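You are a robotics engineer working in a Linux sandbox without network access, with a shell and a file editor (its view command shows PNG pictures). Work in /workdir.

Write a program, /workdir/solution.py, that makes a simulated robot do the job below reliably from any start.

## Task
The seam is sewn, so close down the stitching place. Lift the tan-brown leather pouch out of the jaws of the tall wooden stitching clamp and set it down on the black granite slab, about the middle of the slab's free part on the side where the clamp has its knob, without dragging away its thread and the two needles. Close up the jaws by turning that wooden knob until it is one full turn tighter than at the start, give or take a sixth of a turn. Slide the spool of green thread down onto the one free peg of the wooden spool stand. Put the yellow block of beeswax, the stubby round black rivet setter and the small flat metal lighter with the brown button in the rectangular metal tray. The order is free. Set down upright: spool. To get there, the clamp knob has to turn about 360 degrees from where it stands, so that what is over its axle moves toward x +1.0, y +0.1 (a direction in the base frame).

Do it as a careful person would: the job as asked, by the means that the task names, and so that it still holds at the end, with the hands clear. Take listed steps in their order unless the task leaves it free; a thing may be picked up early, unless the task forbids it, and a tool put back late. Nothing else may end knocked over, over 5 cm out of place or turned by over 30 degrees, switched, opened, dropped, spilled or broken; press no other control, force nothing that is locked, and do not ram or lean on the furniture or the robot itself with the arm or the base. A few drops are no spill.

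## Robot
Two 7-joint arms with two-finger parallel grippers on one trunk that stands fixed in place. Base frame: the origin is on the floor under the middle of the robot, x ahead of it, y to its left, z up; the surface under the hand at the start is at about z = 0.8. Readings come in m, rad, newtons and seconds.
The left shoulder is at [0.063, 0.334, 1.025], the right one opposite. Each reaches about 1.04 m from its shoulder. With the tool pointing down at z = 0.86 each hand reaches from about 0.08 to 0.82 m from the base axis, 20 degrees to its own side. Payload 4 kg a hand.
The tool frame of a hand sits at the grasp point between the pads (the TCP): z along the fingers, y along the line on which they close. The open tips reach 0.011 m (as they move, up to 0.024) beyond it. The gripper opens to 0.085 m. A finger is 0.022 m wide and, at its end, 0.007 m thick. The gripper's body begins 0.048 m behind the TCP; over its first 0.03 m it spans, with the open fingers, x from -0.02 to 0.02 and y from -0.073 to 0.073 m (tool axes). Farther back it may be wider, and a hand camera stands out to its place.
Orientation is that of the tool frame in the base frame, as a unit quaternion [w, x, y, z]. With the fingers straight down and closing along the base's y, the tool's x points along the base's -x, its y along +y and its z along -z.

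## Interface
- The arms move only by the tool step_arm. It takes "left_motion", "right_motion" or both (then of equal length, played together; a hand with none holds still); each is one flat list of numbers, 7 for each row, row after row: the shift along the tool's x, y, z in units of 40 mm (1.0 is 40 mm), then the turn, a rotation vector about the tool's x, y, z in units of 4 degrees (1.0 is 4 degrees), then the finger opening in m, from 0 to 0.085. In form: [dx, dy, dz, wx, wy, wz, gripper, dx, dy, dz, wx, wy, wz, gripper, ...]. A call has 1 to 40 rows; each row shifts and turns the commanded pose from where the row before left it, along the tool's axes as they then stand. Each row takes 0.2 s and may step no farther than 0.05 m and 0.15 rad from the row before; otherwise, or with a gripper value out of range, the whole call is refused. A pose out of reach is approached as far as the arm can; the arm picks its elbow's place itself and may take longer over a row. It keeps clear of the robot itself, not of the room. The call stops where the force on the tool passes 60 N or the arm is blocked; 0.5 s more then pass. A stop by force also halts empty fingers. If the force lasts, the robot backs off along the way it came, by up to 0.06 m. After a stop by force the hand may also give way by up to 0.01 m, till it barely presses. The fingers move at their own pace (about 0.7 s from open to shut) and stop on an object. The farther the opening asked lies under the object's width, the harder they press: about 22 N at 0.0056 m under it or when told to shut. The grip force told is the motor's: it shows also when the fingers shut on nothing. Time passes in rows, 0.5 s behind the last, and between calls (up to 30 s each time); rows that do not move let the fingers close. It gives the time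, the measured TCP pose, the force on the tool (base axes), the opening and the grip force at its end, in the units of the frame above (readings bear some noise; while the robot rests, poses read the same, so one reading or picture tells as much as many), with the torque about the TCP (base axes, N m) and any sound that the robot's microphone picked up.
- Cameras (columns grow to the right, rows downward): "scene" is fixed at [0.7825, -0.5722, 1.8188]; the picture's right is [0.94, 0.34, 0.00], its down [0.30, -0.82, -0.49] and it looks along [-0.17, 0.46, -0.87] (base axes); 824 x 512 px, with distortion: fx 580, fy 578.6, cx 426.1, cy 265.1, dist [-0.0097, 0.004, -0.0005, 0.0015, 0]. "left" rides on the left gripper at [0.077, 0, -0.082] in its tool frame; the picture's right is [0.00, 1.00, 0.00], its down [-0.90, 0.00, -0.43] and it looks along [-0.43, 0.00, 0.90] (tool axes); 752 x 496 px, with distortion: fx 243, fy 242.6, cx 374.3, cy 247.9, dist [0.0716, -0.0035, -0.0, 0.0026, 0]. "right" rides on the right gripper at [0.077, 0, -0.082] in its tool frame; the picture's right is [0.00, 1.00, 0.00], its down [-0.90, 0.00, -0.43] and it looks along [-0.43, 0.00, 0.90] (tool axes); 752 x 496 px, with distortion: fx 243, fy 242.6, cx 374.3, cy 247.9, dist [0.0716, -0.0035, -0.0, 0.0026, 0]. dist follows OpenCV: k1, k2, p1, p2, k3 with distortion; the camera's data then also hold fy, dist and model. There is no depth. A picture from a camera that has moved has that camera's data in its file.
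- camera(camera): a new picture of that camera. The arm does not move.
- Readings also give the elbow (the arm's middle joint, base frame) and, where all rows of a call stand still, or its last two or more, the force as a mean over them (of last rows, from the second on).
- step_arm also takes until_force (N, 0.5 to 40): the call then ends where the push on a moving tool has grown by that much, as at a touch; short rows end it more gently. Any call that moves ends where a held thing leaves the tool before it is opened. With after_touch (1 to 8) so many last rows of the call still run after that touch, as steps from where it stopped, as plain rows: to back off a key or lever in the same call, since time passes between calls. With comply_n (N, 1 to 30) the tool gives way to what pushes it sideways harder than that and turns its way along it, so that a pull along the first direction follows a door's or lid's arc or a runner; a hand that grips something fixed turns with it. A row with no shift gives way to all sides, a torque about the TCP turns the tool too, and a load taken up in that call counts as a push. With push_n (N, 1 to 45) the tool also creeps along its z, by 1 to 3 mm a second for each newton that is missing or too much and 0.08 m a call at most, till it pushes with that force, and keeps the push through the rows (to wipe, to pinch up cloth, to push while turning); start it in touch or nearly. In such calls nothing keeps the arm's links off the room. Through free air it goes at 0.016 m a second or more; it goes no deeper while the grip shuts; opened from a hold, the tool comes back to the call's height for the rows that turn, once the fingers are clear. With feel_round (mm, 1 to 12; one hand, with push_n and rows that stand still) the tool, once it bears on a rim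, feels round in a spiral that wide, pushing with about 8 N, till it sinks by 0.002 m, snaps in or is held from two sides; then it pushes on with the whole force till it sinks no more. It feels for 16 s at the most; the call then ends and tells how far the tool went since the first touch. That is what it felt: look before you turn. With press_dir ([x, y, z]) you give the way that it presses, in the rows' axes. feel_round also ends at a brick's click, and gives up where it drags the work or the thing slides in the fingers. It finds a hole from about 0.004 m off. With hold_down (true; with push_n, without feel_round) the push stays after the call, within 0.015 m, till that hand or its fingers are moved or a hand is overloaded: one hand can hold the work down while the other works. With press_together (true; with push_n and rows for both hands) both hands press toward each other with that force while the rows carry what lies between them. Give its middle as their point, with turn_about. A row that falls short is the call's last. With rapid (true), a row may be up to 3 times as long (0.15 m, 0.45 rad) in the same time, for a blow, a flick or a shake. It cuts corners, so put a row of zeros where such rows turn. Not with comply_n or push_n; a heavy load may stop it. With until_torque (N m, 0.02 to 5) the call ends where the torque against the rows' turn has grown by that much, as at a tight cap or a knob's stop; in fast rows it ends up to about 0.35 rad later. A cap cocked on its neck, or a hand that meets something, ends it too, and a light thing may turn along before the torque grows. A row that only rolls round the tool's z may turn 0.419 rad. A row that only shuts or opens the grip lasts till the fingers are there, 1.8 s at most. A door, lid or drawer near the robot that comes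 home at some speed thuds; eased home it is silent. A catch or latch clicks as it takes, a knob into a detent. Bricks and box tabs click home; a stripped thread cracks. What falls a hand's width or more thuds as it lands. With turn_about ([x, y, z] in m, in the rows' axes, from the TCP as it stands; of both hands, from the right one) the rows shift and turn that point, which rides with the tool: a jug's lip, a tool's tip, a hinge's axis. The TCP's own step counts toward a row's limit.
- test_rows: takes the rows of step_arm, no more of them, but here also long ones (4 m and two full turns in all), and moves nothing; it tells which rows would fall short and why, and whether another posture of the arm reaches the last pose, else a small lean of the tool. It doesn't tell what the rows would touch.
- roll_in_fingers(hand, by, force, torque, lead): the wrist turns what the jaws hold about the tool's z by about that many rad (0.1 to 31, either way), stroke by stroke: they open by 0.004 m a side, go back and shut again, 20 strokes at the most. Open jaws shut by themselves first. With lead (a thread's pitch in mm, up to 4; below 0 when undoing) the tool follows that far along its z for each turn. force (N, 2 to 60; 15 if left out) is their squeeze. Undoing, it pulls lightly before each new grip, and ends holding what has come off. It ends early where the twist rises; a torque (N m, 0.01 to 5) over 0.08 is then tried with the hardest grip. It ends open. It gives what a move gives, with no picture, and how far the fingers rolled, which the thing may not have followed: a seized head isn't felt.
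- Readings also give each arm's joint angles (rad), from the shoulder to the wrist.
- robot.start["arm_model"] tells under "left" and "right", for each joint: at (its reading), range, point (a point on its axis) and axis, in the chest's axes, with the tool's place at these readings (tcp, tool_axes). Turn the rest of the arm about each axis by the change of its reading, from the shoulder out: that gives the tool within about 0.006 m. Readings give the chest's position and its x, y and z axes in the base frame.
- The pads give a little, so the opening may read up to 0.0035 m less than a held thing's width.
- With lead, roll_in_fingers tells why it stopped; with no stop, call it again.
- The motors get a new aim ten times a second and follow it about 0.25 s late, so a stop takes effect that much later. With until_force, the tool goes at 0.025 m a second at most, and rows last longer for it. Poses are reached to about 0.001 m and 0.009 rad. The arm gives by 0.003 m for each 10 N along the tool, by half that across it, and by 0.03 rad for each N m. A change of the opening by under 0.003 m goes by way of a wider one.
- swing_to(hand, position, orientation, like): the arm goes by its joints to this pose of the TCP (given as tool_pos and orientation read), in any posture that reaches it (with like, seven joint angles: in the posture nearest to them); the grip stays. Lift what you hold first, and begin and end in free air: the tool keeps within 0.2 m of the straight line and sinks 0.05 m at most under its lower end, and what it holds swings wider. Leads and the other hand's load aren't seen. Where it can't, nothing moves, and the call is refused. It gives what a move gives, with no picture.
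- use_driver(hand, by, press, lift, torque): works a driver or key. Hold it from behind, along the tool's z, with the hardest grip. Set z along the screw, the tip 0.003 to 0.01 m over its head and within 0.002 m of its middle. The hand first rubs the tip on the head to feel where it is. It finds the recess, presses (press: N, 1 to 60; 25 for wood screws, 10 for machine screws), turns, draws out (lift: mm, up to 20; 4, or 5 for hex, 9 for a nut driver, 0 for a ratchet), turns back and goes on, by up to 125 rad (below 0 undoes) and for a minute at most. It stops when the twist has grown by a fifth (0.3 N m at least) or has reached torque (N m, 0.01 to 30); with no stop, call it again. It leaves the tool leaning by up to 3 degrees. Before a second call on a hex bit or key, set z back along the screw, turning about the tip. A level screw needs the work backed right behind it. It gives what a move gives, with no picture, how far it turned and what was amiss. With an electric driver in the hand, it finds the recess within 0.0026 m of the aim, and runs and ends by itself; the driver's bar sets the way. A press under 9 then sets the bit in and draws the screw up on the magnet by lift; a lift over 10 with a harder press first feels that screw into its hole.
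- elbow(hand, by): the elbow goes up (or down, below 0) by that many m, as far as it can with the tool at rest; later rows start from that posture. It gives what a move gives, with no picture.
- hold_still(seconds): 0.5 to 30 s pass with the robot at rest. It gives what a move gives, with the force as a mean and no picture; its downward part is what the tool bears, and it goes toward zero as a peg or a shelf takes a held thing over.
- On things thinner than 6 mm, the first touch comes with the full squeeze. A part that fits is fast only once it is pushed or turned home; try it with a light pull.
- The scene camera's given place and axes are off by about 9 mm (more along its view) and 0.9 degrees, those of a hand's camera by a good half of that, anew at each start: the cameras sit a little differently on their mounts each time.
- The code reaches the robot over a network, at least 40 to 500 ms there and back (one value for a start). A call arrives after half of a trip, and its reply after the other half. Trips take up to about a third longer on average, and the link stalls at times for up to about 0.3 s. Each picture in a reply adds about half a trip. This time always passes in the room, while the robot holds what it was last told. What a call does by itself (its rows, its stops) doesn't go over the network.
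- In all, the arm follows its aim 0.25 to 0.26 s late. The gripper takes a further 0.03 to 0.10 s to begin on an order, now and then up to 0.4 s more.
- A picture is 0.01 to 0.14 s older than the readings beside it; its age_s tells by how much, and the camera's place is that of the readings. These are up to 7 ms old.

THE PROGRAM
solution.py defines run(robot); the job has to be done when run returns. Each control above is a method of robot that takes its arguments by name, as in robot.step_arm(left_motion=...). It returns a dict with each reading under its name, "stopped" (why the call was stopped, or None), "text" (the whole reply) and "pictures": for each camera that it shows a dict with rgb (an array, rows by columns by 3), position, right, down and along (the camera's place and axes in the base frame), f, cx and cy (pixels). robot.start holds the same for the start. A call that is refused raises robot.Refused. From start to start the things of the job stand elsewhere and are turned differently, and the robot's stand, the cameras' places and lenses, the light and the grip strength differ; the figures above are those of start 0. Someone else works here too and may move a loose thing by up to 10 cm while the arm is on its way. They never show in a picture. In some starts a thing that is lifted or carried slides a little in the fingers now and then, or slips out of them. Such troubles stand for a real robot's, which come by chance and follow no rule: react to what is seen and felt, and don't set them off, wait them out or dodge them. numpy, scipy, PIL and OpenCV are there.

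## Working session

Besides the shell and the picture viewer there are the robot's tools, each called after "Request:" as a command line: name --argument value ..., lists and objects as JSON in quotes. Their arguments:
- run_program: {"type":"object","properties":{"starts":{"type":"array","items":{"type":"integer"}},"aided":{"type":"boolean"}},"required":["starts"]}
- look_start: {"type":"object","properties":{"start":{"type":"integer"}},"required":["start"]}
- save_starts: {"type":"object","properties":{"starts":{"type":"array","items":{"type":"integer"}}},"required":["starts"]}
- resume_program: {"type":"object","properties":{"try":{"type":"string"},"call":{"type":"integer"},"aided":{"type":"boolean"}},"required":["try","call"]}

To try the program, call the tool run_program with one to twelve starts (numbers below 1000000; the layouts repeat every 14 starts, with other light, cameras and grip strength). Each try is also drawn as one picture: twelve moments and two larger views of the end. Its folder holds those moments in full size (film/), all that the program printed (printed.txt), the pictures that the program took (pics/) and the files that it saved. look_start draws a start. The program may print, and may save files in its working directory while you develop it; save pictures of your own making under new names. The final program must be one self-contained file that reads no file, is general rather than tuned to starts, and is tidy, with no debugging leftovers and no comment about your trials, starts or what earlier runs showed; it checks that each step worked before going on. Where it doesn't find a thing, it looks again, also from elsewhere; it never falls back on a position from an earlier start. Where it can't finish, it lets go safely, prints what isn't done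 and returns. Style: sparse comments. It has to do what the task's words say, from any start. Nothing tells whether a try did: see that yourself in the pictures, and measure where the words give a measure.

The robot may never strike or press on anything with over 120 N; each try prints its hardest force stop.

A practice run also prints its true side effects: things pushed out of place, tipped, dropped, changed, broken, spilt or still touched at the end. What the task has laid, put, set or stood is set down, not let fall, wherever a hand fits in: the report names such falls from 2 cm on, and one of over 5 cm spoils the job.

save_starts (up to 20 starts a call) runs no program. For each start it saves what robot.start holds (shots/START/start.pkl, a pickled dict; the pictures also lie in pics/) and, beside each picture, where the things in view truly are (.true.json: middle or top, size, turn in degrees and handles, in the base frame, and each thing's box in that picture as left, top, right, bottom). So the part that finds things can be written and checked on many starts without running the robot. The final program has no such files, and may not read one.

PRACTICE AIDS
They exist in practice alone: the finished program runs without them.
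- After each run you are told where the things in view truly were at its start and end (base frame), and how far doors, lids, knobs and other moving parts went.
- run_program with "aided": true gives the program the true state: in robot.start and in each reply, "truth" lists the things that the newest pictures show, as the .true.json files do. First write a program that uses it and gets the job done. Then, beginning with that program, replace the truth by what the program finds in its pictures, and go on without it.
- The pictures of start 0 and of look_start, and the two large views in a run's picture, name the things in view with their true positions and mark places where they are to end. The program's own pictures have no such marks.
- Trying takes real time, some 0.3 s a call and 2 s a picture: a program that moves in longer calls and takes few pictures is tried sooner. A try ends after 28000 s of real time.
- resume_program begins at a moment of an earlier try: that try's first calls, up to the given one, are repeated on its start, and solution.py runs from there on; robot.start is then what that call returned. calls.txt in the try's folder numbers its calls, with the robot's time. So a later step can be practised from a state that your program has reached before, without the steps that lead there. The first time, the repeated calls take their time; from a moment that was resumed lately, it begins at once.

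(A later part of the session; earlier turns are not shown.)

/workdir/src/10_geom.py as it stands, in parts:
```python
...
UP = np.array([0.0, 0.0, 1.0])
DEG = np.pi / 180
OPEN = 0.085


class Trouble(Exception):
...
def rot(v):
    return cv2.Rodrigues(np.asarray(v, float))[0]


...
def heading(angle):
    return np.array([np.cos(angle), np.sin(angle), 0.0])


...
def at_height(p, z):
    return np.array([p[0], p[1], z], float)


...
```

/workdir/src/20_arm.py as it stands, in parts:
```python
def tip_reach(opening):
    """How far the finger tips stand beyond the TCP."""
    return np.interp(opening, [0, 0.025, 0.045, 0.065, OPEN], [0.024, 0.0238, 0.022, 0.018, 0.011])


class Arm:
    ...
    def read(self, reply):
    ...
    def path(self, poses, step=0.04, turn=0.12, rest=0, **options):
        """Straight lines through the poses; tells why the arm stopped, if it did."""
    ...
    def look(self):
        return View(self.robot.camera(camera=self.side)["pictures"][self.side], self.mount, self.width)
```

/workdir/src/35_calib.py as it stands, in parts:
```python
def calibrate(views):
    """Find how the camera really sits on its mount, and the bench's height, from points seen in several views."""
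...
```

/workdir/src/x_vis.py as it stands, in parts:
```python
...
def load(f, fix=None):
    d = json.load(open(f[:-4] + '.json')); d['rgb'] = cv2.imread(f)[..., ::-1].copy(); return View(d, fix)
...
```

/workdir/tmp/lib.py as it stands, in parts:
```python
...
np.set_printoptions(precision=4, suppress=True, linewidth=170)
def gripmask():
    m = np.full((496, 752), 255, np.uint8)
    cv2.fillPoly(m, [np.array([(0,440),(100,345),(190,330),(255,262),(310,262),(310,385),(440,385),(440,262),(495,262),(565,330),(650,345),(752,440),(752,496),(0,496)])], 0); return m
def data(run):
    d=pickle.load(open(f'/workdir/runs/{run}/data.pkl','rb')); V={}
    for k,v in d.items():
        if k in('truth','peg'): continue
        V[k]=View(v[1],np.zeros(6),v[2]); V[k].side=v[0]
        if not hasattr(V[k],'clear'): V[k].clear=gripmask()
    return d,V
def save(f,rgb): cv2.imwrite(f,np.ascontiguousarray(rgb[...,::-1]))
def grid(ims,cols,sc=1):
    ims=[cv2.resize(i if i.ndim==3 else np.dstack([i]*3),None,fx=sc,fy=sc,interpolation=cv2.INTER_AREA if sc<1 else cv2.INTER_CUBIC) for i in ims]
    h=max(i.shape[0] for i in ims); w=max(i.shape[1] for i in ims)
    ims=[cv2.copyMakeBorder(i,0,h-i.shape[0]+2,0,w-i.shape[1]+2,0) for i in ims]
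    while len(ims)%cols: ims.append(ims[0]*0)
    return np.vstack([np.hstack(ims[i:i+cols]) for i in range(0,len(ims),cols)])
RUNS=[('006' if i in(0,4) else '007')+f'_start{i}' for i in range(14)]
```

View /workdir/tmp/a.png

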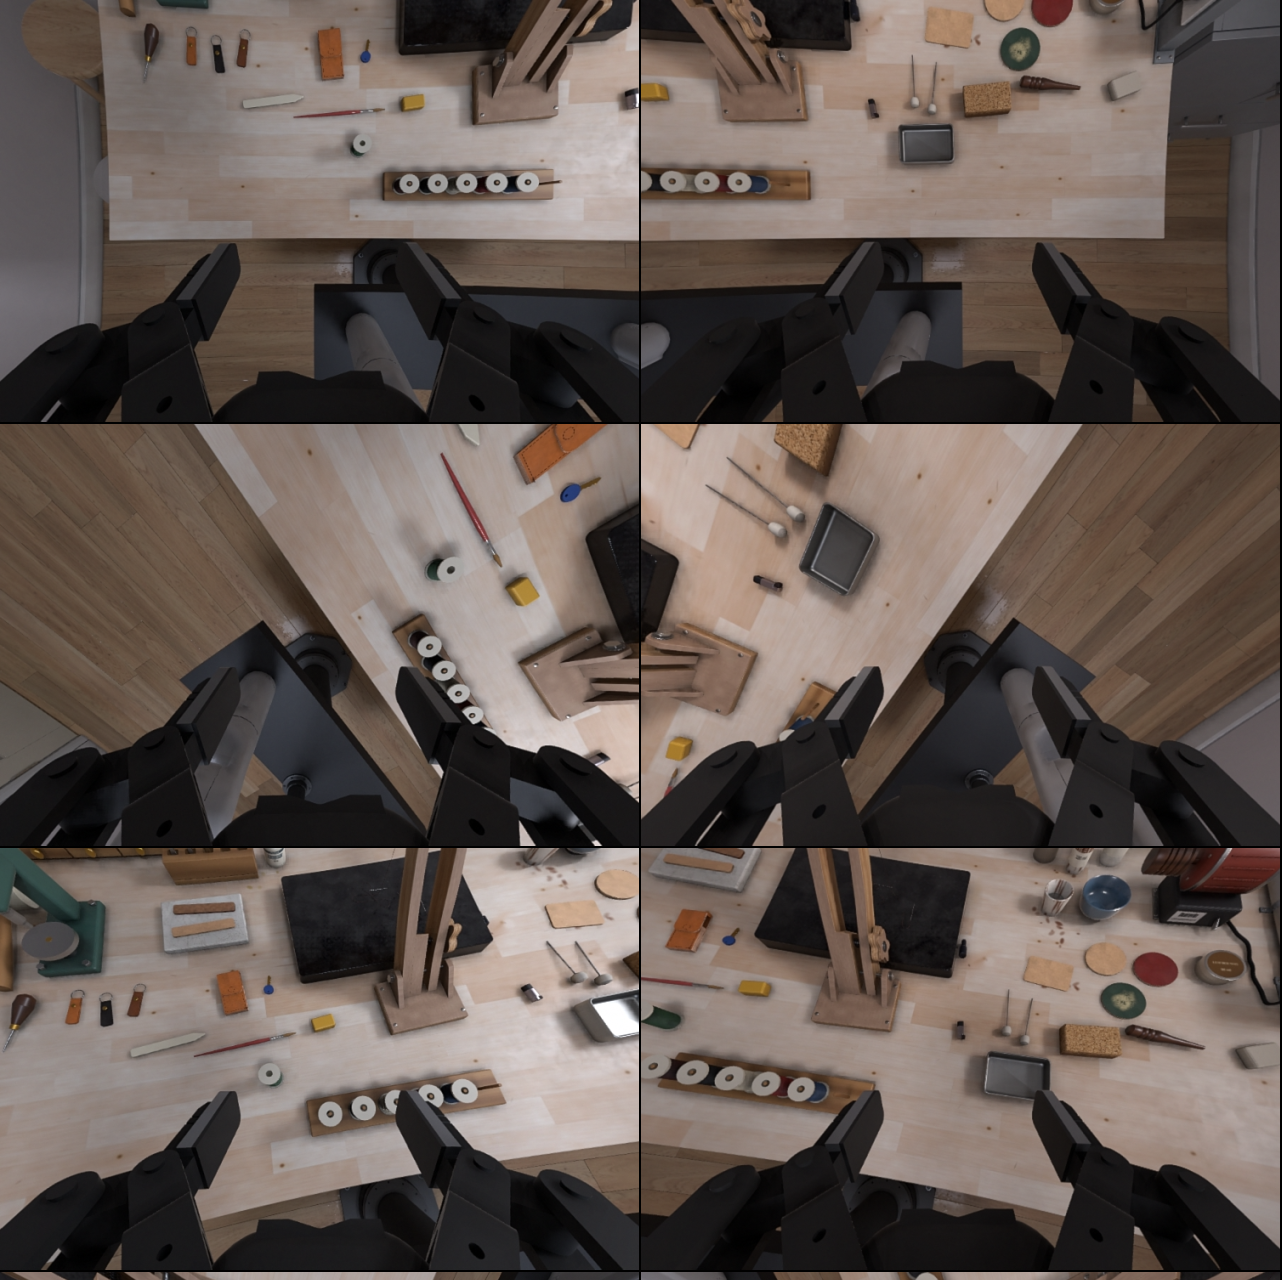

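View /workdir/tmp/b.png

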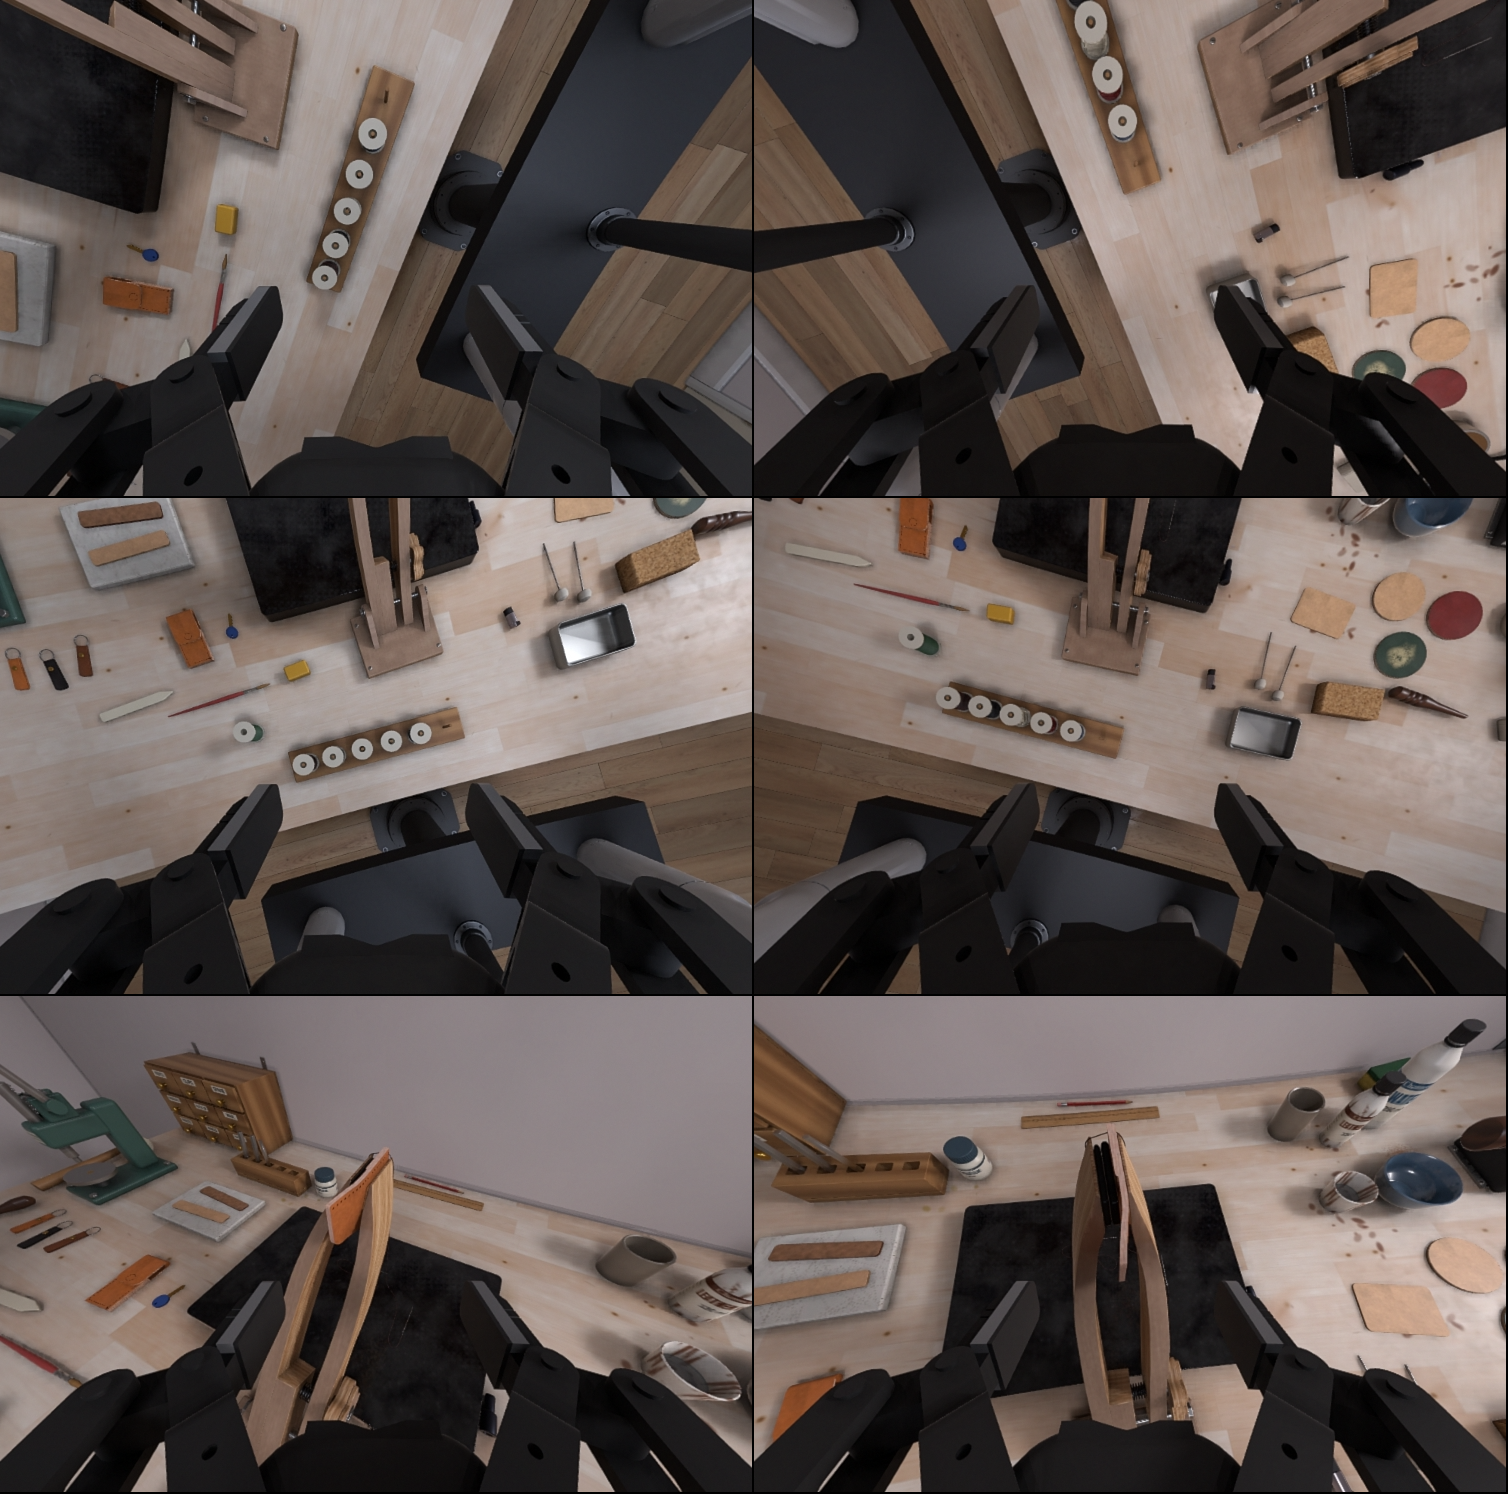

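```bash
cd /workdir; cat > tmp/t.py <<'E'
exec(open('tmp/lib.py').read())
for run in RUNS:
    d,V=data(run); T=d['truth']
    f=lambda n:f"{T[n]['centre'][0]:.3f},{T[n]['centre'][1]:+.3f},{T[n].get('yaw',0):+4.0f}"
    print(run[9:].rjust(2),'K',f('clamp knob')[:12],'| spool',f('thread spool')[:12],'| wax',f('beeswax block'),'| lighter',f('mini lighter'),'| tray',f('scrap tray'),'| setter',f('rivet setter'),'| stand',f('spool stand'))
d,V=data(RUNS[5])
save('tmp/b.png',grid([V[k].rgb[:400,126:626] for k in('block','spool','peg0','peg1','lighter','tray','setter','knob0','knob1')],3,1))
E
python tmp/t.py; tail -n 30 runs/007_start5/printed.txt | cut -c1-400
```

```text
 0 K 0.760,-0.047 | spool 0.544,+0.350 | wax 0.649,+0.224, -83 | lighter 0.637,-0.244,+100 | tray 0.549,-0.376, -88 | setter 0.855,-0.213, -85 | stand 0.450,+0.100, -90
 1 K 0.710,+0.103 | spool 0.523,+0.276 | wax 0.646,+0.358,+131 | lighter 0.356,-0.097, +60 | tray 0.420,-0.277,+166 | setter 0.805,-0.063, -85 | stand 0.400,+0.250, -90
 2 K 0.610,+0.003 | spool 0.384,+0.110 | wax 0.445,+0.229,+173 | lighter 0.323,-0.064, +97 | tray 0.249,-0.294, +63 | setter 0.705,-0.163, -85 | stand 0.300,+0.150, -90
 3 K 0.660,-0.047 | spool 0.437,+0.114 | wax 0.419,+0.220, -94 | lighter 0.478,-0.027,+169 | tray 0.291,-0.201, -48 | setter 0.755,-0.213, -85 | stand 0.350,+0.100, -90
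 4 K 0.610,+0.303 | spool 0.320,+0.691 | wax 0.422,+0.645,-143 | lighter 0.383,+0.291,+104 | tray 0.237,-0.060,  +5 | setter 0.705,+0.137, -85 | stand 0.300,+0.450, -90
[ 0.4569 -0.45    0.9635] [ 0.4504 -0.3758  1.173 ] [-0.091  1.22  -0.785  1.471 -1.206  0.55   2.44 ]Traceback (most recent call last):
  File "/workdir/tmp/t.py", line 5, in <module>
    print(run[9:].rjust(2),'K',f('clamp knob')[:12],'| spool',f('thread spool')[:12],'| wax',f('beeswax block'),'| lighter',f('mini lighter'),'| tray',f('scrap tray'),'| setter',f('rivet setter'),'| stand',f('spool stand'))
                                                                                                                                                                                                              ~^^^^^^^^^^^^^^^
  File "/workdir/tmp/t.py", line 4, in <lambda>
    f=lambda n:f"{T[n]['centre'][0]:.3f},{T[n]['centre'][1]:+.3f},{T[n].get('yaw',0):+4.0f}"
                  ~^^^
KeyError: 'spool stand'
```

View /workdir/tmp/b.png

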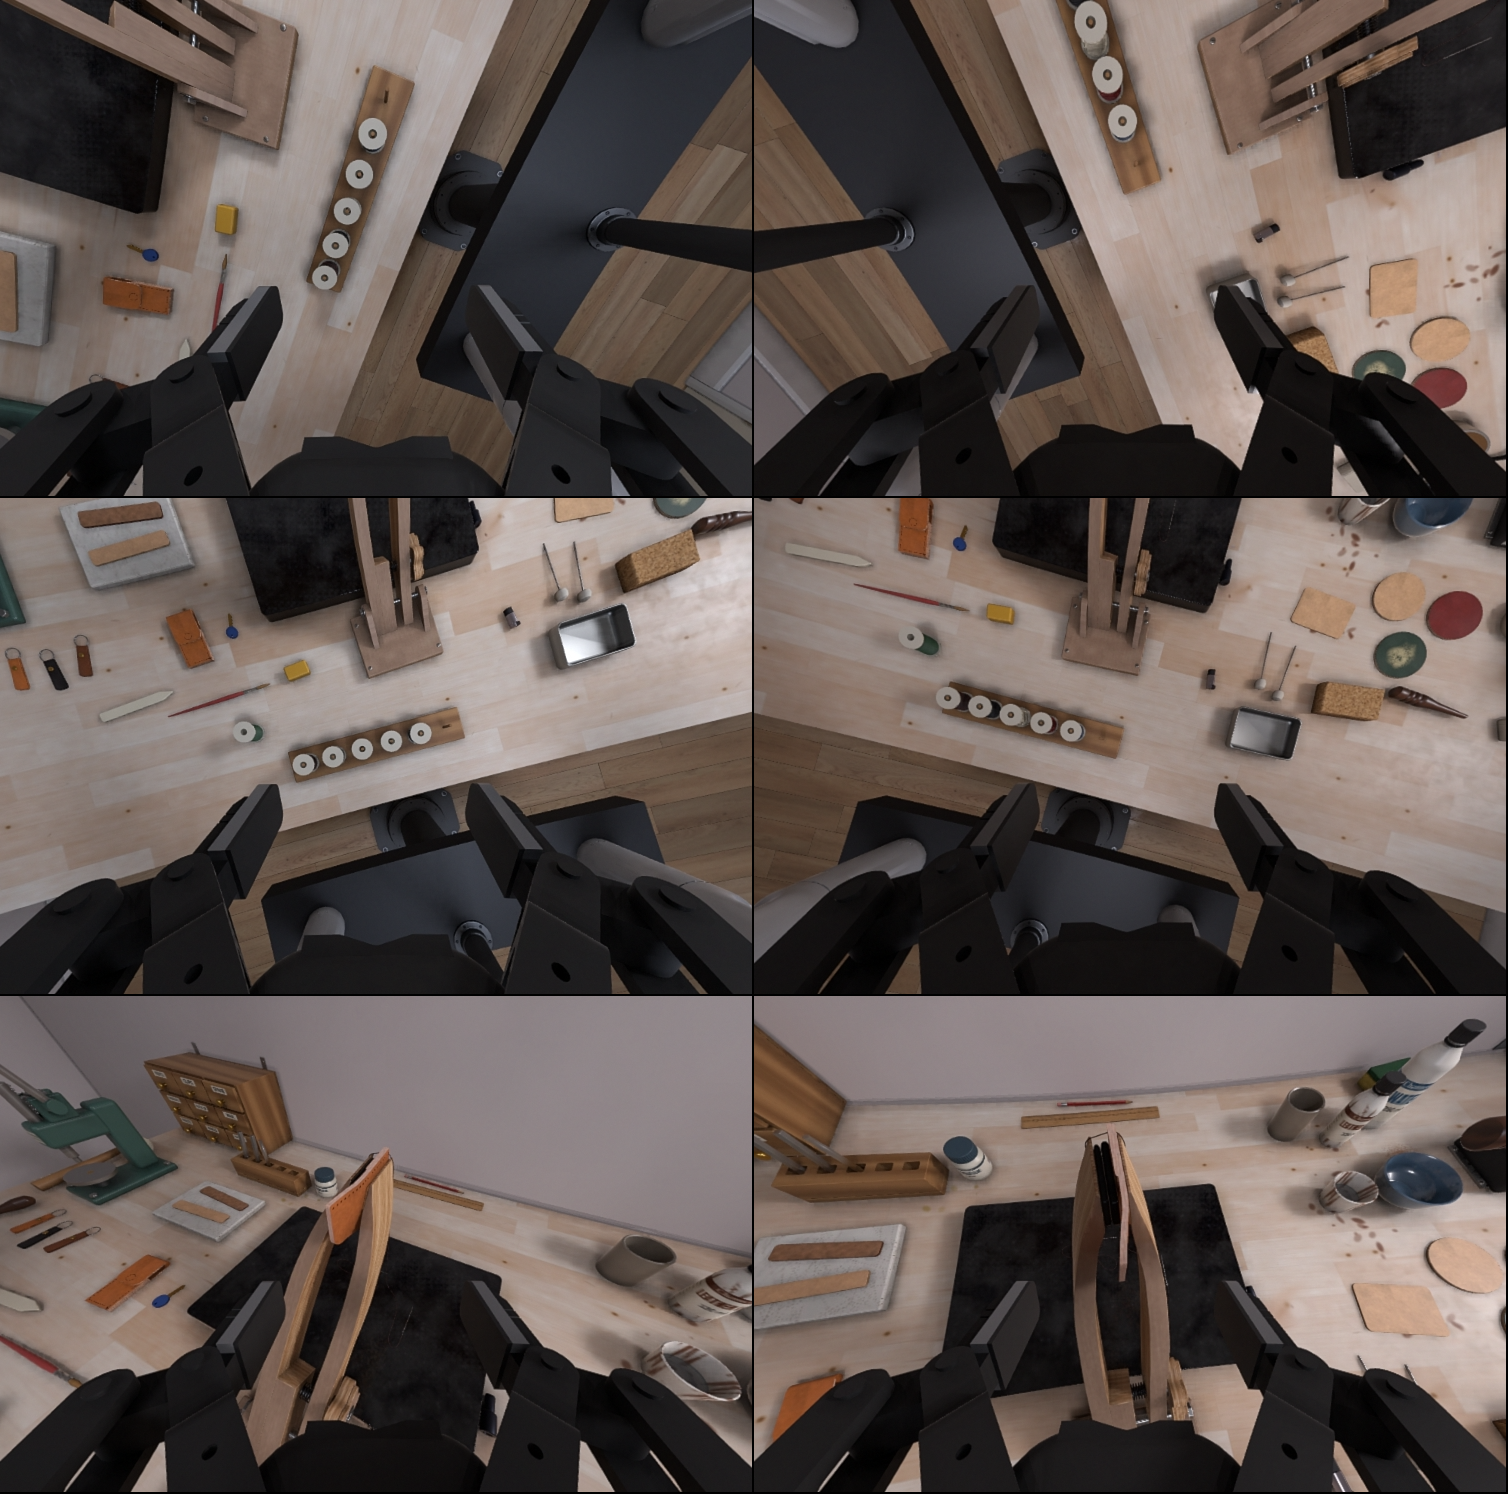

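```bash
cd /workdir; cat > tmp/t.py <<'E'
exec(open('tmp/lib.py').read())
for run in RUNS:
    d,V=data(run); T=d['truth']
    f=lambda n:f"{T[n]['centre'][0]:.3f},{T[n]['centre'][1]:+.3f},{T[n].get('yaw',0):+4.0f}"
    print(run[9:].rjust(2),'K',f('clamp knob')[:12],'| spool',f('thread spool')[:12],'| wax',f('beeswax block'),'| lighter',f('mini lighter'),'| tray',f('scrap tray'))
d,V=data(RUNS[5])
save('tmp/b.png',grid([V[k].rgb[:400,126:626] for k in('block','spool','peg0','peg1','lighter','tray','setter','knob0','knob1')],3,1))
E
python tmp/t.py
```

```text
 0 K 0.760,-0.047 | spool 0.544,+0.350 | wax 0.649,+0.224, -83 | lighter 0.637,-0.244,+100 | tray 0.549,-0.376, -88
 1 K 0.710,+0.103 | spool 0.523,+0.276 | wax 0.646,+0.358,+131 | lighter 0.356,-0.097, +60 | tray 0.420,-0.277,+166
 2 K 0.610,+0.003 | spool 0.384,+0.110 | wax 0.445,+0.229,+173 | lighter 0.323,-0.064, +97 | tray 0.249,-0.294, +63
 3 K 0.660,-0.047 | spool 0.437,+0.114 | wax 0.419,+0.220, -94 | lighter 0.478,-0.027,+169 | tray 0.291,-0.201, -48
 4 K 0.610,+0.303 | spool 0.320,+0.691 | wax 0.422,+0.645,-143 | lighter 0.383,+0.291,+104 | tray 0.237,-0.060,  +5
 5 K 0.610,+0.203 | spool 0.392,+0.312 | wax 0.428,+0.479, -19 | lighter 0.335,-0.105, -34 | tray 0.357,-0.223,-120
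 6 K 0.660,+0.253 | spool 0.453,+0.671 | wax 0.589,+0.552, +12 | lighter 0.464,-0.142, -76 | tray 0.334,-0.061, -57
 7 K 0.660,+0.253 | spool 0.447,+0.269 | wax 0.589,+0.604, +67 | lighter 0.456,+0.168, -44 | tray 0.309,-0.111,+117
 8 K 0.610,+0.203 | spool 0.219,+0.442 | wax 0.570,+0.518, +65 | lighter 0.620,-0.040, +36 | tray 0.341,-0.082, -52
 9 K 0.660,+0.153 | spool 0.381,+0.584 | wax 0.446,+0.208,+136 | lighter 0.276,-0.070,-174 | tray 0.477,+0.000,+141
10 K 0.660,+0.203 | spool 0.464,+0.640 | wax 0.550,+0.402,+174 | lighter 0.367,+0.051,-155 | tray 0.393,-0.143, +75
11 K 0.610,+0.303 | spool 0.388,+0.446 | wax 0.709,+0.663, -11 | lighter 0.529,+0.131, +72 | tray 0.254,+0.158,-132
12 K 0.610,+0.003 | spool 0.423,+0.084 | wax 0.384,+0.141,-166 | lighter 0.520,-0.103,+150 | tray 0.293,-0.295, -83
13 K 0.660,+0.153 | spool 0.386,+0.563 | wax 0.536,+0.329,-144 | lighter 0.486,-0.059, +12 | tray 0.360,-0.145,+118
```

View /workdir/tmp/b.png

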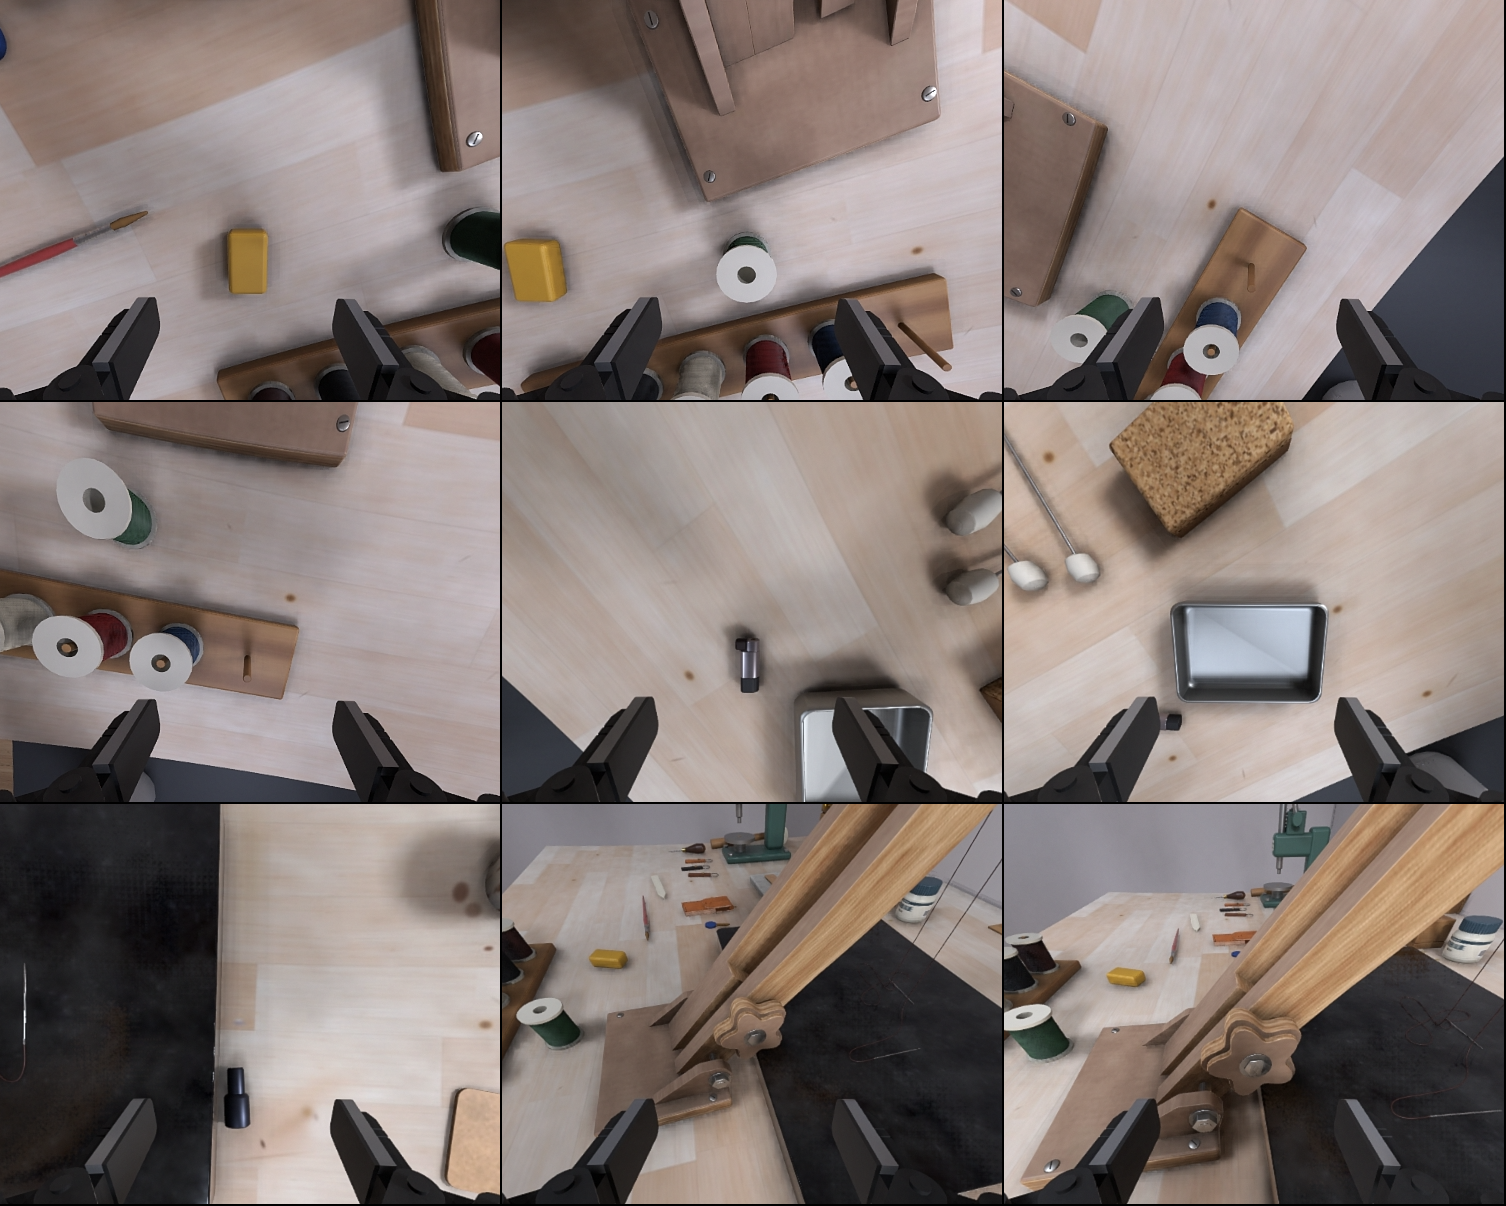

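```bash
cd /workdir; cat > src/30_view.py <<'E'
def box(low, high):
    return np.array([[x, y, z] for x in (low[0], high[0]) for y in (low[1], high[1]) for z in (low[2], high[2])])


def camera_axes(picture):
    u, _, vt = np.linalg.svd(np.column_stack([picture["right"], picture["down"], picture["along"]]))
    return u @ vt


class View:
    """A picture of a hand camera with its geometry."""

    def __init__(self, picture, tool, opening, mount):
        self.rgb = np.ascontiguousarray(picture["rgb"], np.uint8)
        self.given = tool[0] + tool[1] @ CAMERA, camera_axes(picture)
        f = picture["f"]
        self.K = np.array([[f, 0, picture["cx"]], [0, picture.get("fy", f), picture["cy"]], [0, 0, 1]], float)
        self.dist = np.array(picture.get("dist", np.zeros(5)), float)
        self.remount(mount)
        self.clear = np.full(self.rgb.shape[:2], 255, np.uint8)
        tip = tip_reach(opening)
        for side in (1, -1):
            pad = box((-0.012, opening / 2 - 0.002, tip - 0.04), (0.014, opening / 2 + 0.011, tip + 0.002))
            link = np.r_[box((-0.012, opening / 2 - 0.002, tip - 0.04), (0.018, opening / 2 + 0.018, tip - 0.03)),
                         box((-0.02, 0, -0.07), (0.024, 0.085, -0.045))]
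            for part in (pad, link):
                self.hide(tool[0] + (part * [1, side, 1]) @ tool[1].T)
        self.log = np.log(cv2.GaussianBlur(self.rgb.astype(np.float32), (0, 0), 0.7) + 12)

    def remount(self, mount):
        p, R = self.given
        self.p, self.R = p + R @ mount[:3], R @ rot(mount[3:])

    def hide(self, corners):
        cv2.fillConvexPoly(self.clear, cv2.convexHull(self.project(corners).astype(np.int32)), 0)

    def project(self, points):
        c = (np.asarray(points, float) - self.p) @ self.R
        z = np.maximum(c[..., 2], 1e-3)
        x, y = np.clip(c[..., 0] / z, -2, 2), np.clip(c[..., 1] / z, -2, 2)
        r = x * x + y * y
        k1, k2, p1, p2, k3 = self.dist
        g = 1 + r * (k1 + r * (k2 + r * k3))
        u = x * g + 2 * p1 * x * y + p2 * (r + 2 * x * x)
        v = y * g + 2 * p2 * x * y + p1 * (r + 2 * y * y)
        return np.stack([self.K[0, 0] * u + self.K[0, 2], self.K[1, 1] * v + self.K[1, 2]], -1)

    def directions(self, pixels):
        pixels = np.asarray(pixels, float).reshape(-1, 1, 2)
        n = cv2.undistortPointsIter(pixels, self.K, self.dist, None, None, (3, 30, 1e-6)).reshape(-1, 2)
        d = np.c_[n, np.ones(len(n))]
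        return d / np.linalg.norm(d, axis=1)[:, None]

    def hit(self, pixels, z):
        d = self.directions(pixels) @ self.R.T
        return self.p + d * ((z - self.p[2]) / d[:, 2:])


def sample(image, pixels):
    pixels = np.asarray(pixels, np.float32)
    values = cv2.remap(image, pixels.reshape(-1, pixels.shape[-2], 2), None, cv2.INTER_LINEAR)
    return values.reshape(pixels.shape[:-1] + image.shape[2:])


E
python - <<'E'
import pickle,numpy as np
from scipy.spatial.transform import Rotation
np.set_printoptions(precision=4,suppress=True)
for s in (0,3,7):
    st=pickle.load(open(f'/workdir/shots/{s}/start.pkl','rb'))
    for a in('left','right'):
        p=st['pictures'][a]; w,x,y,z=st[a+'_orientation']; R=Rotation.from_quat([x,y,z,w]).as_matrix()
        print(s,a,R.T@(np.array(p['position'])-st[a+'_tool_pos']),R.T@np.array(p['along']),p['f'],p['rgb'].shape)
print([k for k in st if k!='text'])
E
python -c "
import numpy as np
M=np.column_stack([[0,1,0],[-.9,0,-.43],[-.43,0,.9]]);M/=np.linalg.norm(M,axis=0);print(M@[0,-0.0344,-0.1067])"; cat tmp/m.py | head -20
```

```text
0 left [ 0.0767 -0.0003 -0.0833] [-0.4299 -0.      0.903 ] 243.0 (496, 752, 3)
0 right [ 0.0753 -0.0002 -0.0824] [-0.4297  0.0003  0.903 ] 243.0 (496, 752, 3)
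3 left [ 0.0772  0.0003 -0.0832] [-0.4299 -0.0012  0.9028] 243.0 (496, 752, 3)
3 right [ 0.077  -0.0012 -0.0825] [-0.4306 -0.0014  0.9025] 243.0 (496, 752, 3)
7 left [ 0.0769  0.     -0.0832] [-0.43   -0.0003  0.9028] 243.0 (496, 752, 3)
7 right [ 0.0772 -0.001  -0.0823] [-0.4303  0.0001  0.9027] 243.0 (496, 752, 3)
['stopped', 'clock', 'left_tool_pos', 'left_orientation', 'left_force', 'left_moment', 'left_width', 'left_grasp_force', 'left_joint angles', 'left_elbow', 'right_tool_pos', 'right_orientation', 'right_force', 'right_moment', 'right_width', 'right_grasp_force', 'right_joint angles', 'right_elbow', 'chest position', 'chest axes', 'pictures', 'arm_model']
[ 0.0770377   0.         -0.08144595]
import cv2,numpy as np,json,pickle
for i in range(14):
    T={}
    for c in ['scene','left','right']:
        for t in json.load(open(f'shots/{i}/pics/000_{c}.true.json'))['things']:
            T[(t['name'],tuple(t.get('centre',t.get('top'))))]=t
    d=pickle.load(open(f'shots/{i}/start.pkl','rb'))
    s=f"{i} L{d['left_tool_pos']} R{d['right_tool_pos']} ch{d['chest position']}\n    "
    for k,t in sorted(T.items()):
        if t['name']=='thread spool' and t['foot_top_z'][0]>0.81: continue
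        if t['name']=='scrap tray' and 'top' in t: continue
        if t['name'][:5] in('grani','spool','light','movin','wool '): continue
        s+=f"{t['name'].split()[-1]} {k[1][0]:.3f},{k[1][1]:.3f} {t.get('yaw') or ''}; "
    print(s)
ims=[]
for i in (3,6,8,9):
    im=cv2.imread(f'shots/{i}/pics/000_scene.png')
    T=json.load(open(f'shots/{i}/pics/000_scene.true.json'))['things']
    b=[t for t in T if 'pouch' in t['name']][0]['box']
    x,y=b[2]+30,b[1]-15
```

```bash
cd /workdir; python - <<'E'
import re
s=open('src/10_geom.py').read().replace("OPEN = 0.085\n","OPEN = 0.085\nCAMERA = np.array([0.077, 0.0, -0.082])\n"); open('src/10_geom.py','w').write(s)
s=open('src/20_arm.py').read().replace('["pictures"][self.side], self.mount, self.width)','["pictures"][self.side], (self.p, self.R), self.width, self.mount)'); open('src/20_arm.py','w').write(s)
s=open('src/35_calib.py').read(); s=re.sub(r"    print\('CAL'.*\n","",s); open('src/35_calib.py','w').write(s)
s=open('tmp/lib.py').read()
a=s.index('def gripmask'); b=s.index('def save')
s=s[:a]+'''def data(run):
    d=pickle.load(open(f'/workdir/runs/{run}/data.pkl','rb')); V={}
    cf=f'/workdir/tmp/cal_{run}.pkl'; cal=pickle.load(open(cf,'rb')) if os.path.exists(cf) else None
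    for k,v in d.items():
        if k in('truth','peg'): continue
        V[k]=View(v[1],(v[3],v[4]),v[2],cal[v[0]][0] if cal else np.zeros(6)); V[k].side=v[0]
    if not cal:
        cal={s:calibrate([V[s+str(i)] for i in range(5)]) for s in('left','right')}; pickle.dump(cal,open(cf,'wb')); return data(run)
    d['level']=np.mean([c[1] for c in cal.values()]); d['cal']=cal
    d['survey']=[V[s+str(i)] for s in('left','right') for i in range(5)]
    d['T']={k.split()[-1]:(np.array(t['centre']),t.get('yaw',0)*DEG) for k,t in d['truth'].items()}
    return d,V
'''+s[b:]
open('tmp/lib.py','w').write(s)
E
cat > tmp/t.py <<'E'
exec(open('tmp/lib.py').read())
for run in RUNS:
    d,V=data(run); print(run,[round(c[1],4) for c in d['cal'].values()])
d,V=data(RUNS[5]); K=d['T']['knob'][0]
def ortho(v,z,x0,x1,y0,y1,res):
    X,Y=np.meshgrid(np.arange(x1,x0,-res),np.arange(y1,y0,-res),indexing='ij'); P=np.dstack([X,Y,np.full_like(X,z)])
    uv=v.project(P); im=sample(v.log,uv); ok=sample(v.clear,uv)>250
    return im,ok
ims=[]
for z in (0.8,0.814,0.82,0.83,0.847,0.861):
    o=[ortho(v,z,0.15,1.0,-0.4,0.7,0.002) for v in d['survey']]
    a=np.array([np.where(k[...,None],i,np.nan) for i,k in o]); m=np.nan_to_num(np.nanmedian(a,0))
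    ims.append(np.clip(np.exp(m)-12,0,255).astype(np.uint8))
ims.append(np.where(V['left0'].clear[...,None]>0,V['left0'].rgb,V['left0'].rgb//2+[100,0,0]).astype(np.uint8)[70:,100:650])
save('tmp/a.png',grid([ims[i] for i in(2,3,5,6)],2,1.3))
E
python tmp/t.py 2>&1 | grep -v Warn
```

```text
  a=np.array([np.where(k[...,None],i,np.nan) for i,k in o]); m=np.nan_to_num(np.nanmedian(a,0))
006_start0 [np.float64(0.8006), np.float64(0.7996)]
007_start1 [np.float64(0.8024), np.float64(0.7999)]
007_start2 [np.float64(0.8004), np.float64(0.8005)]
007_start3 [np.float64(0.7995), np.float64(0.8004)]
006_start4 [np.float64(0.8011), np.float64(0.7995)]
007_start5 [np.float64(0.7996), np.float64(0.8006)]
007_start6 [np.float64(0.8006), np.float64(0.7991)]
007_start7 [np.float64(0.8008), np.float64(0.7999)]
007_start8 [np.float64(0.8009), np.float64(0.8002)]
007_start9 [np.float64(0.8014), np.float64(0.8008)]
007_start10 [np.float64(0.8003), np.float64(0.7989)]
007_start11 [np.float64(0.8), np.float64(0.8)]
007_start12 [np.float64(0.8008), np.float64(0.7997)]
007_start13 [np.float64(0.8004), np.float64(0.7997)]
```

View /workdir/tmp/a.png

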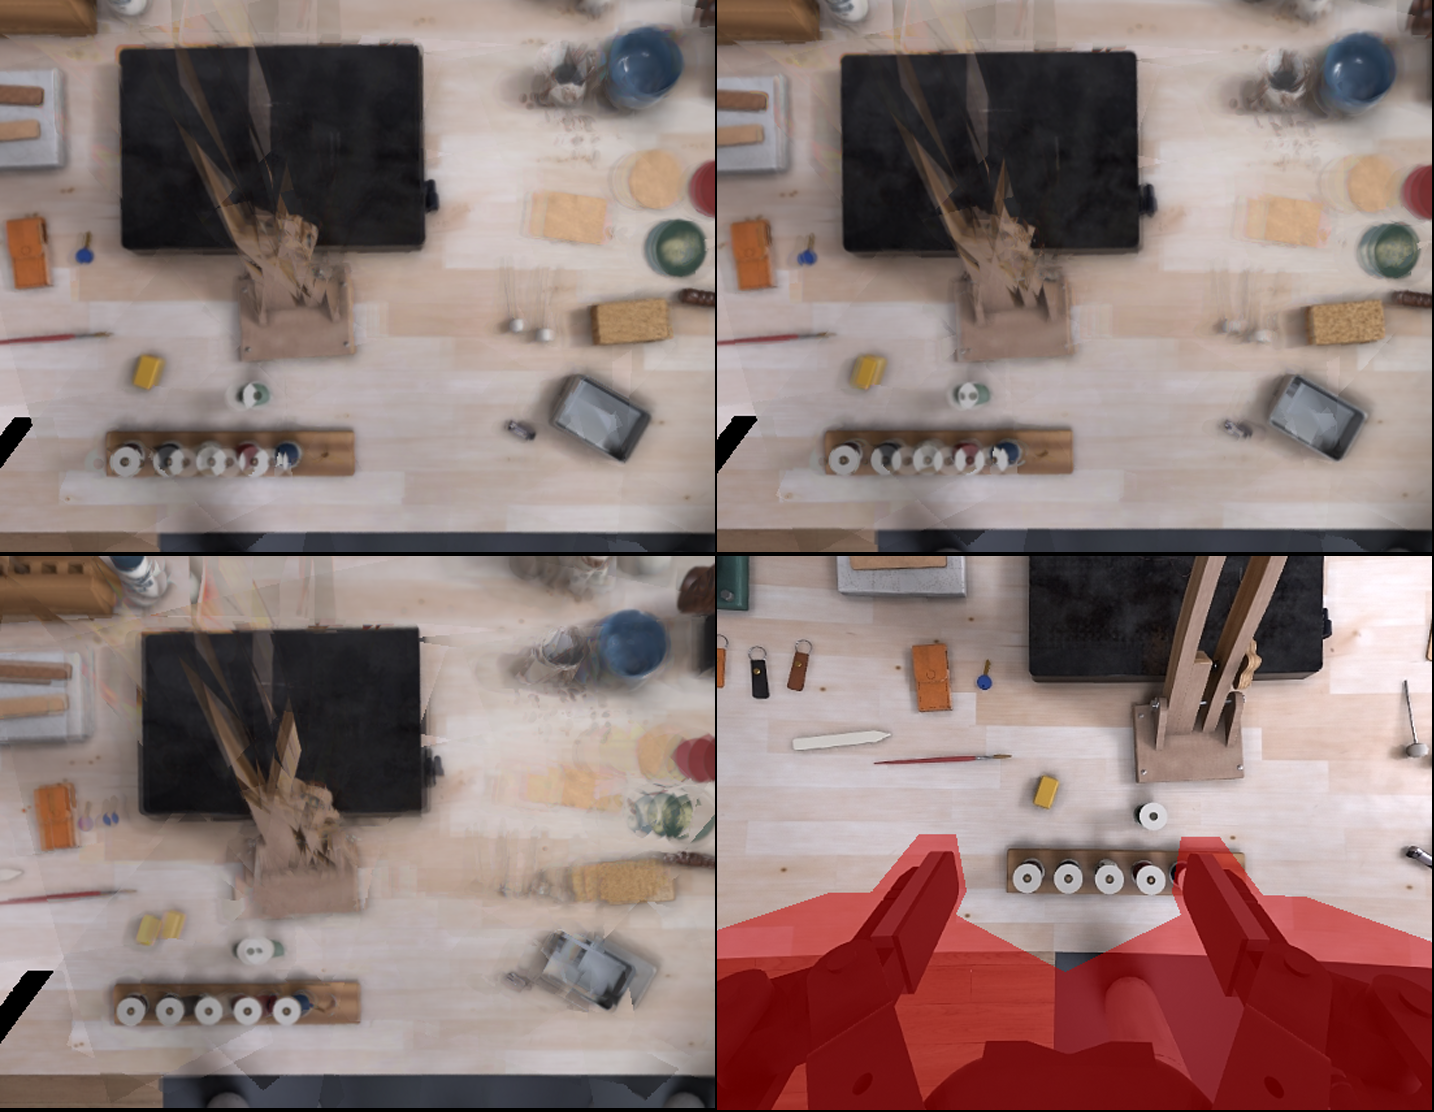

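```bash
cd /workdir; python - <<'E'
s=open('src/30_view.py').read()
a=s.index('        for side in (1, -1):'); b=s.index('    def remount')
s=s[:a]+'''        pad = box((-0.012, opening / 2 - 0.002, tip - 0.04), (0.013, opening / 2 + 0.01, tip + 0.002))
        link = np.r_[box((-0.012, opening / 2 - 0.002, tip - 0.04), (0.016, opening / 2 + 0.016, tip - 0.035)),
                     box((-0.02, 0.015, -0.07), (0.02, 0.075, -0.05))]
        for part in (pad, link, box((-0.03, 0, -0.09), (0.032, 0.04, -0.06))):
            for side in (1, -1):
                self.hide(tool[0] + (part * [1, side, 1]) @ tool[1].T)
        log = np.log(cv2.GaussianBlur(self.rgb.astype(np.float32), (0, 0), 0.6) + 10)
        seen = log[self.clear > 0][::7]
        light = seen.sum(1)
        self.tone = log - np.median(seen[light > np.percentile(light, 70)], axis=0)

'''+s[b:]
open('src/30_view.py','w').write(s)
s=open('tmp/lib.py').read()
s+='''
def slice_(vs,o,u,v,ru,rv,res,med=True):
    A,B=np.meshgrid(np.arange(*ru,res),np.arange(rv[1],rv[0],-res)); P=o+A[...,None]*u+B[...,None]*v
    a=[]
    for w in vs:
        uv=w.project(P); a.append(np.where((sample(w.clear,uv)>250)[...,None],sample(w.tone,uv),np.nan))
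    import warnings; warnings.simplefilter('ignore')
    return np.nan_to_num((np.nanmedian if med else np.nanmean)(np.array(a),0),nan=-3)
def show(t,ru=None,rv=None,res=None,tick=0.01):
    im=np.clip(np.exp(t*0.8)*[215,200,195],0,255).astype(np.uint8)
    if ru:
        for a in np.arange(np.ceil(ru[0]/tick),ru[1]/tick):
            for b in np.arange(np.ceil(rv[0]/tick),rv[1]/tick):
                x,y=int(round((a*tick-ru[0])/res)),int(round((rv[1]-b*tick)/res))
                cv2.circle(im,(x,y),2 if a==0 and b==0 else 1 if a%5==0 and b%5==0 else 0,(255,0,0) if a==0 or b==0 else (0,255,255),-1)
    return im
EX=heading(3.4*DEG); EY=np.cross(UP,EX)
'''
open('tmp/lib.py','w').write(s)
E
cat > tmp/t.py <<'E'
exec(open('tmp/lib.py').read())
D=[data(r) for r in RUNS]
def avg(keys,org,ru,rv,res,tick=0.01,med=False):
    L=[]
    for d,V in D:
        o,u,v=org(d); L.append(slice_([V[k] for k in keys] if keys else d['survey'],o,u,v,ru,rv,res))
    return show(np.median(L,0),ru,rv,res,tick)
ims=[]
K=lambda d:d['T']['knob'][0]
for z in (0.818,0.822):
    ims.append(avg(None,lambda d:(at_height(K(d),z),-EY,EX),(-0.15,0.07),(-0.19,0.03),0.0005))
ims.append(avg(['knob1'],lambda d:(K(d)-EY*0.011,EX,UP),(-0.055,0.055),(-0.06,0.05),0.00025))
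def ob(n,z,off=0):
    return lambda d:(at_height(d['T'][n][0],z),heading(d['T'][n][1]+off),heading(d['T'][n][1]+off+np.pi/2))
ims.append(avg(['tray'],ob('tray',0.83),(-0.075,0.075),(-0.07,0.07),0.00034))
ims.append(avg(['lighter'],ob('lighter',0.81),(-0.04,0.04),(-0.04,0.04),0.000182))
ims.append(avg(['setter'],lambda d:(at_height(d['T']['setter'][0],0.81),-EY,EX),(-0.04,0.04),(-0.04,0.04),0.000182))
ims.append(avg(['spool'],ob('spool',0.847),(-0.04,0.04),(-0.04,0.04),0.000182))
ims.append(avg(['pouch0'],lambda d:(d['T']['pouch'][0]-EY*0.003,EX,UP),(-0.075,0.075),(-0.07,0.07),0.00034))
ims.append(avg(['pouch1'],lambda d:(at_height(d['T']['pouch'][0],1.086),-EY,EX),(-0.075,0.075),(-0.07,0.07),0.00034))
save('tmp/a.png',grid(ims,3))
E
python tmp/t.py
```

```text
(no output)
```

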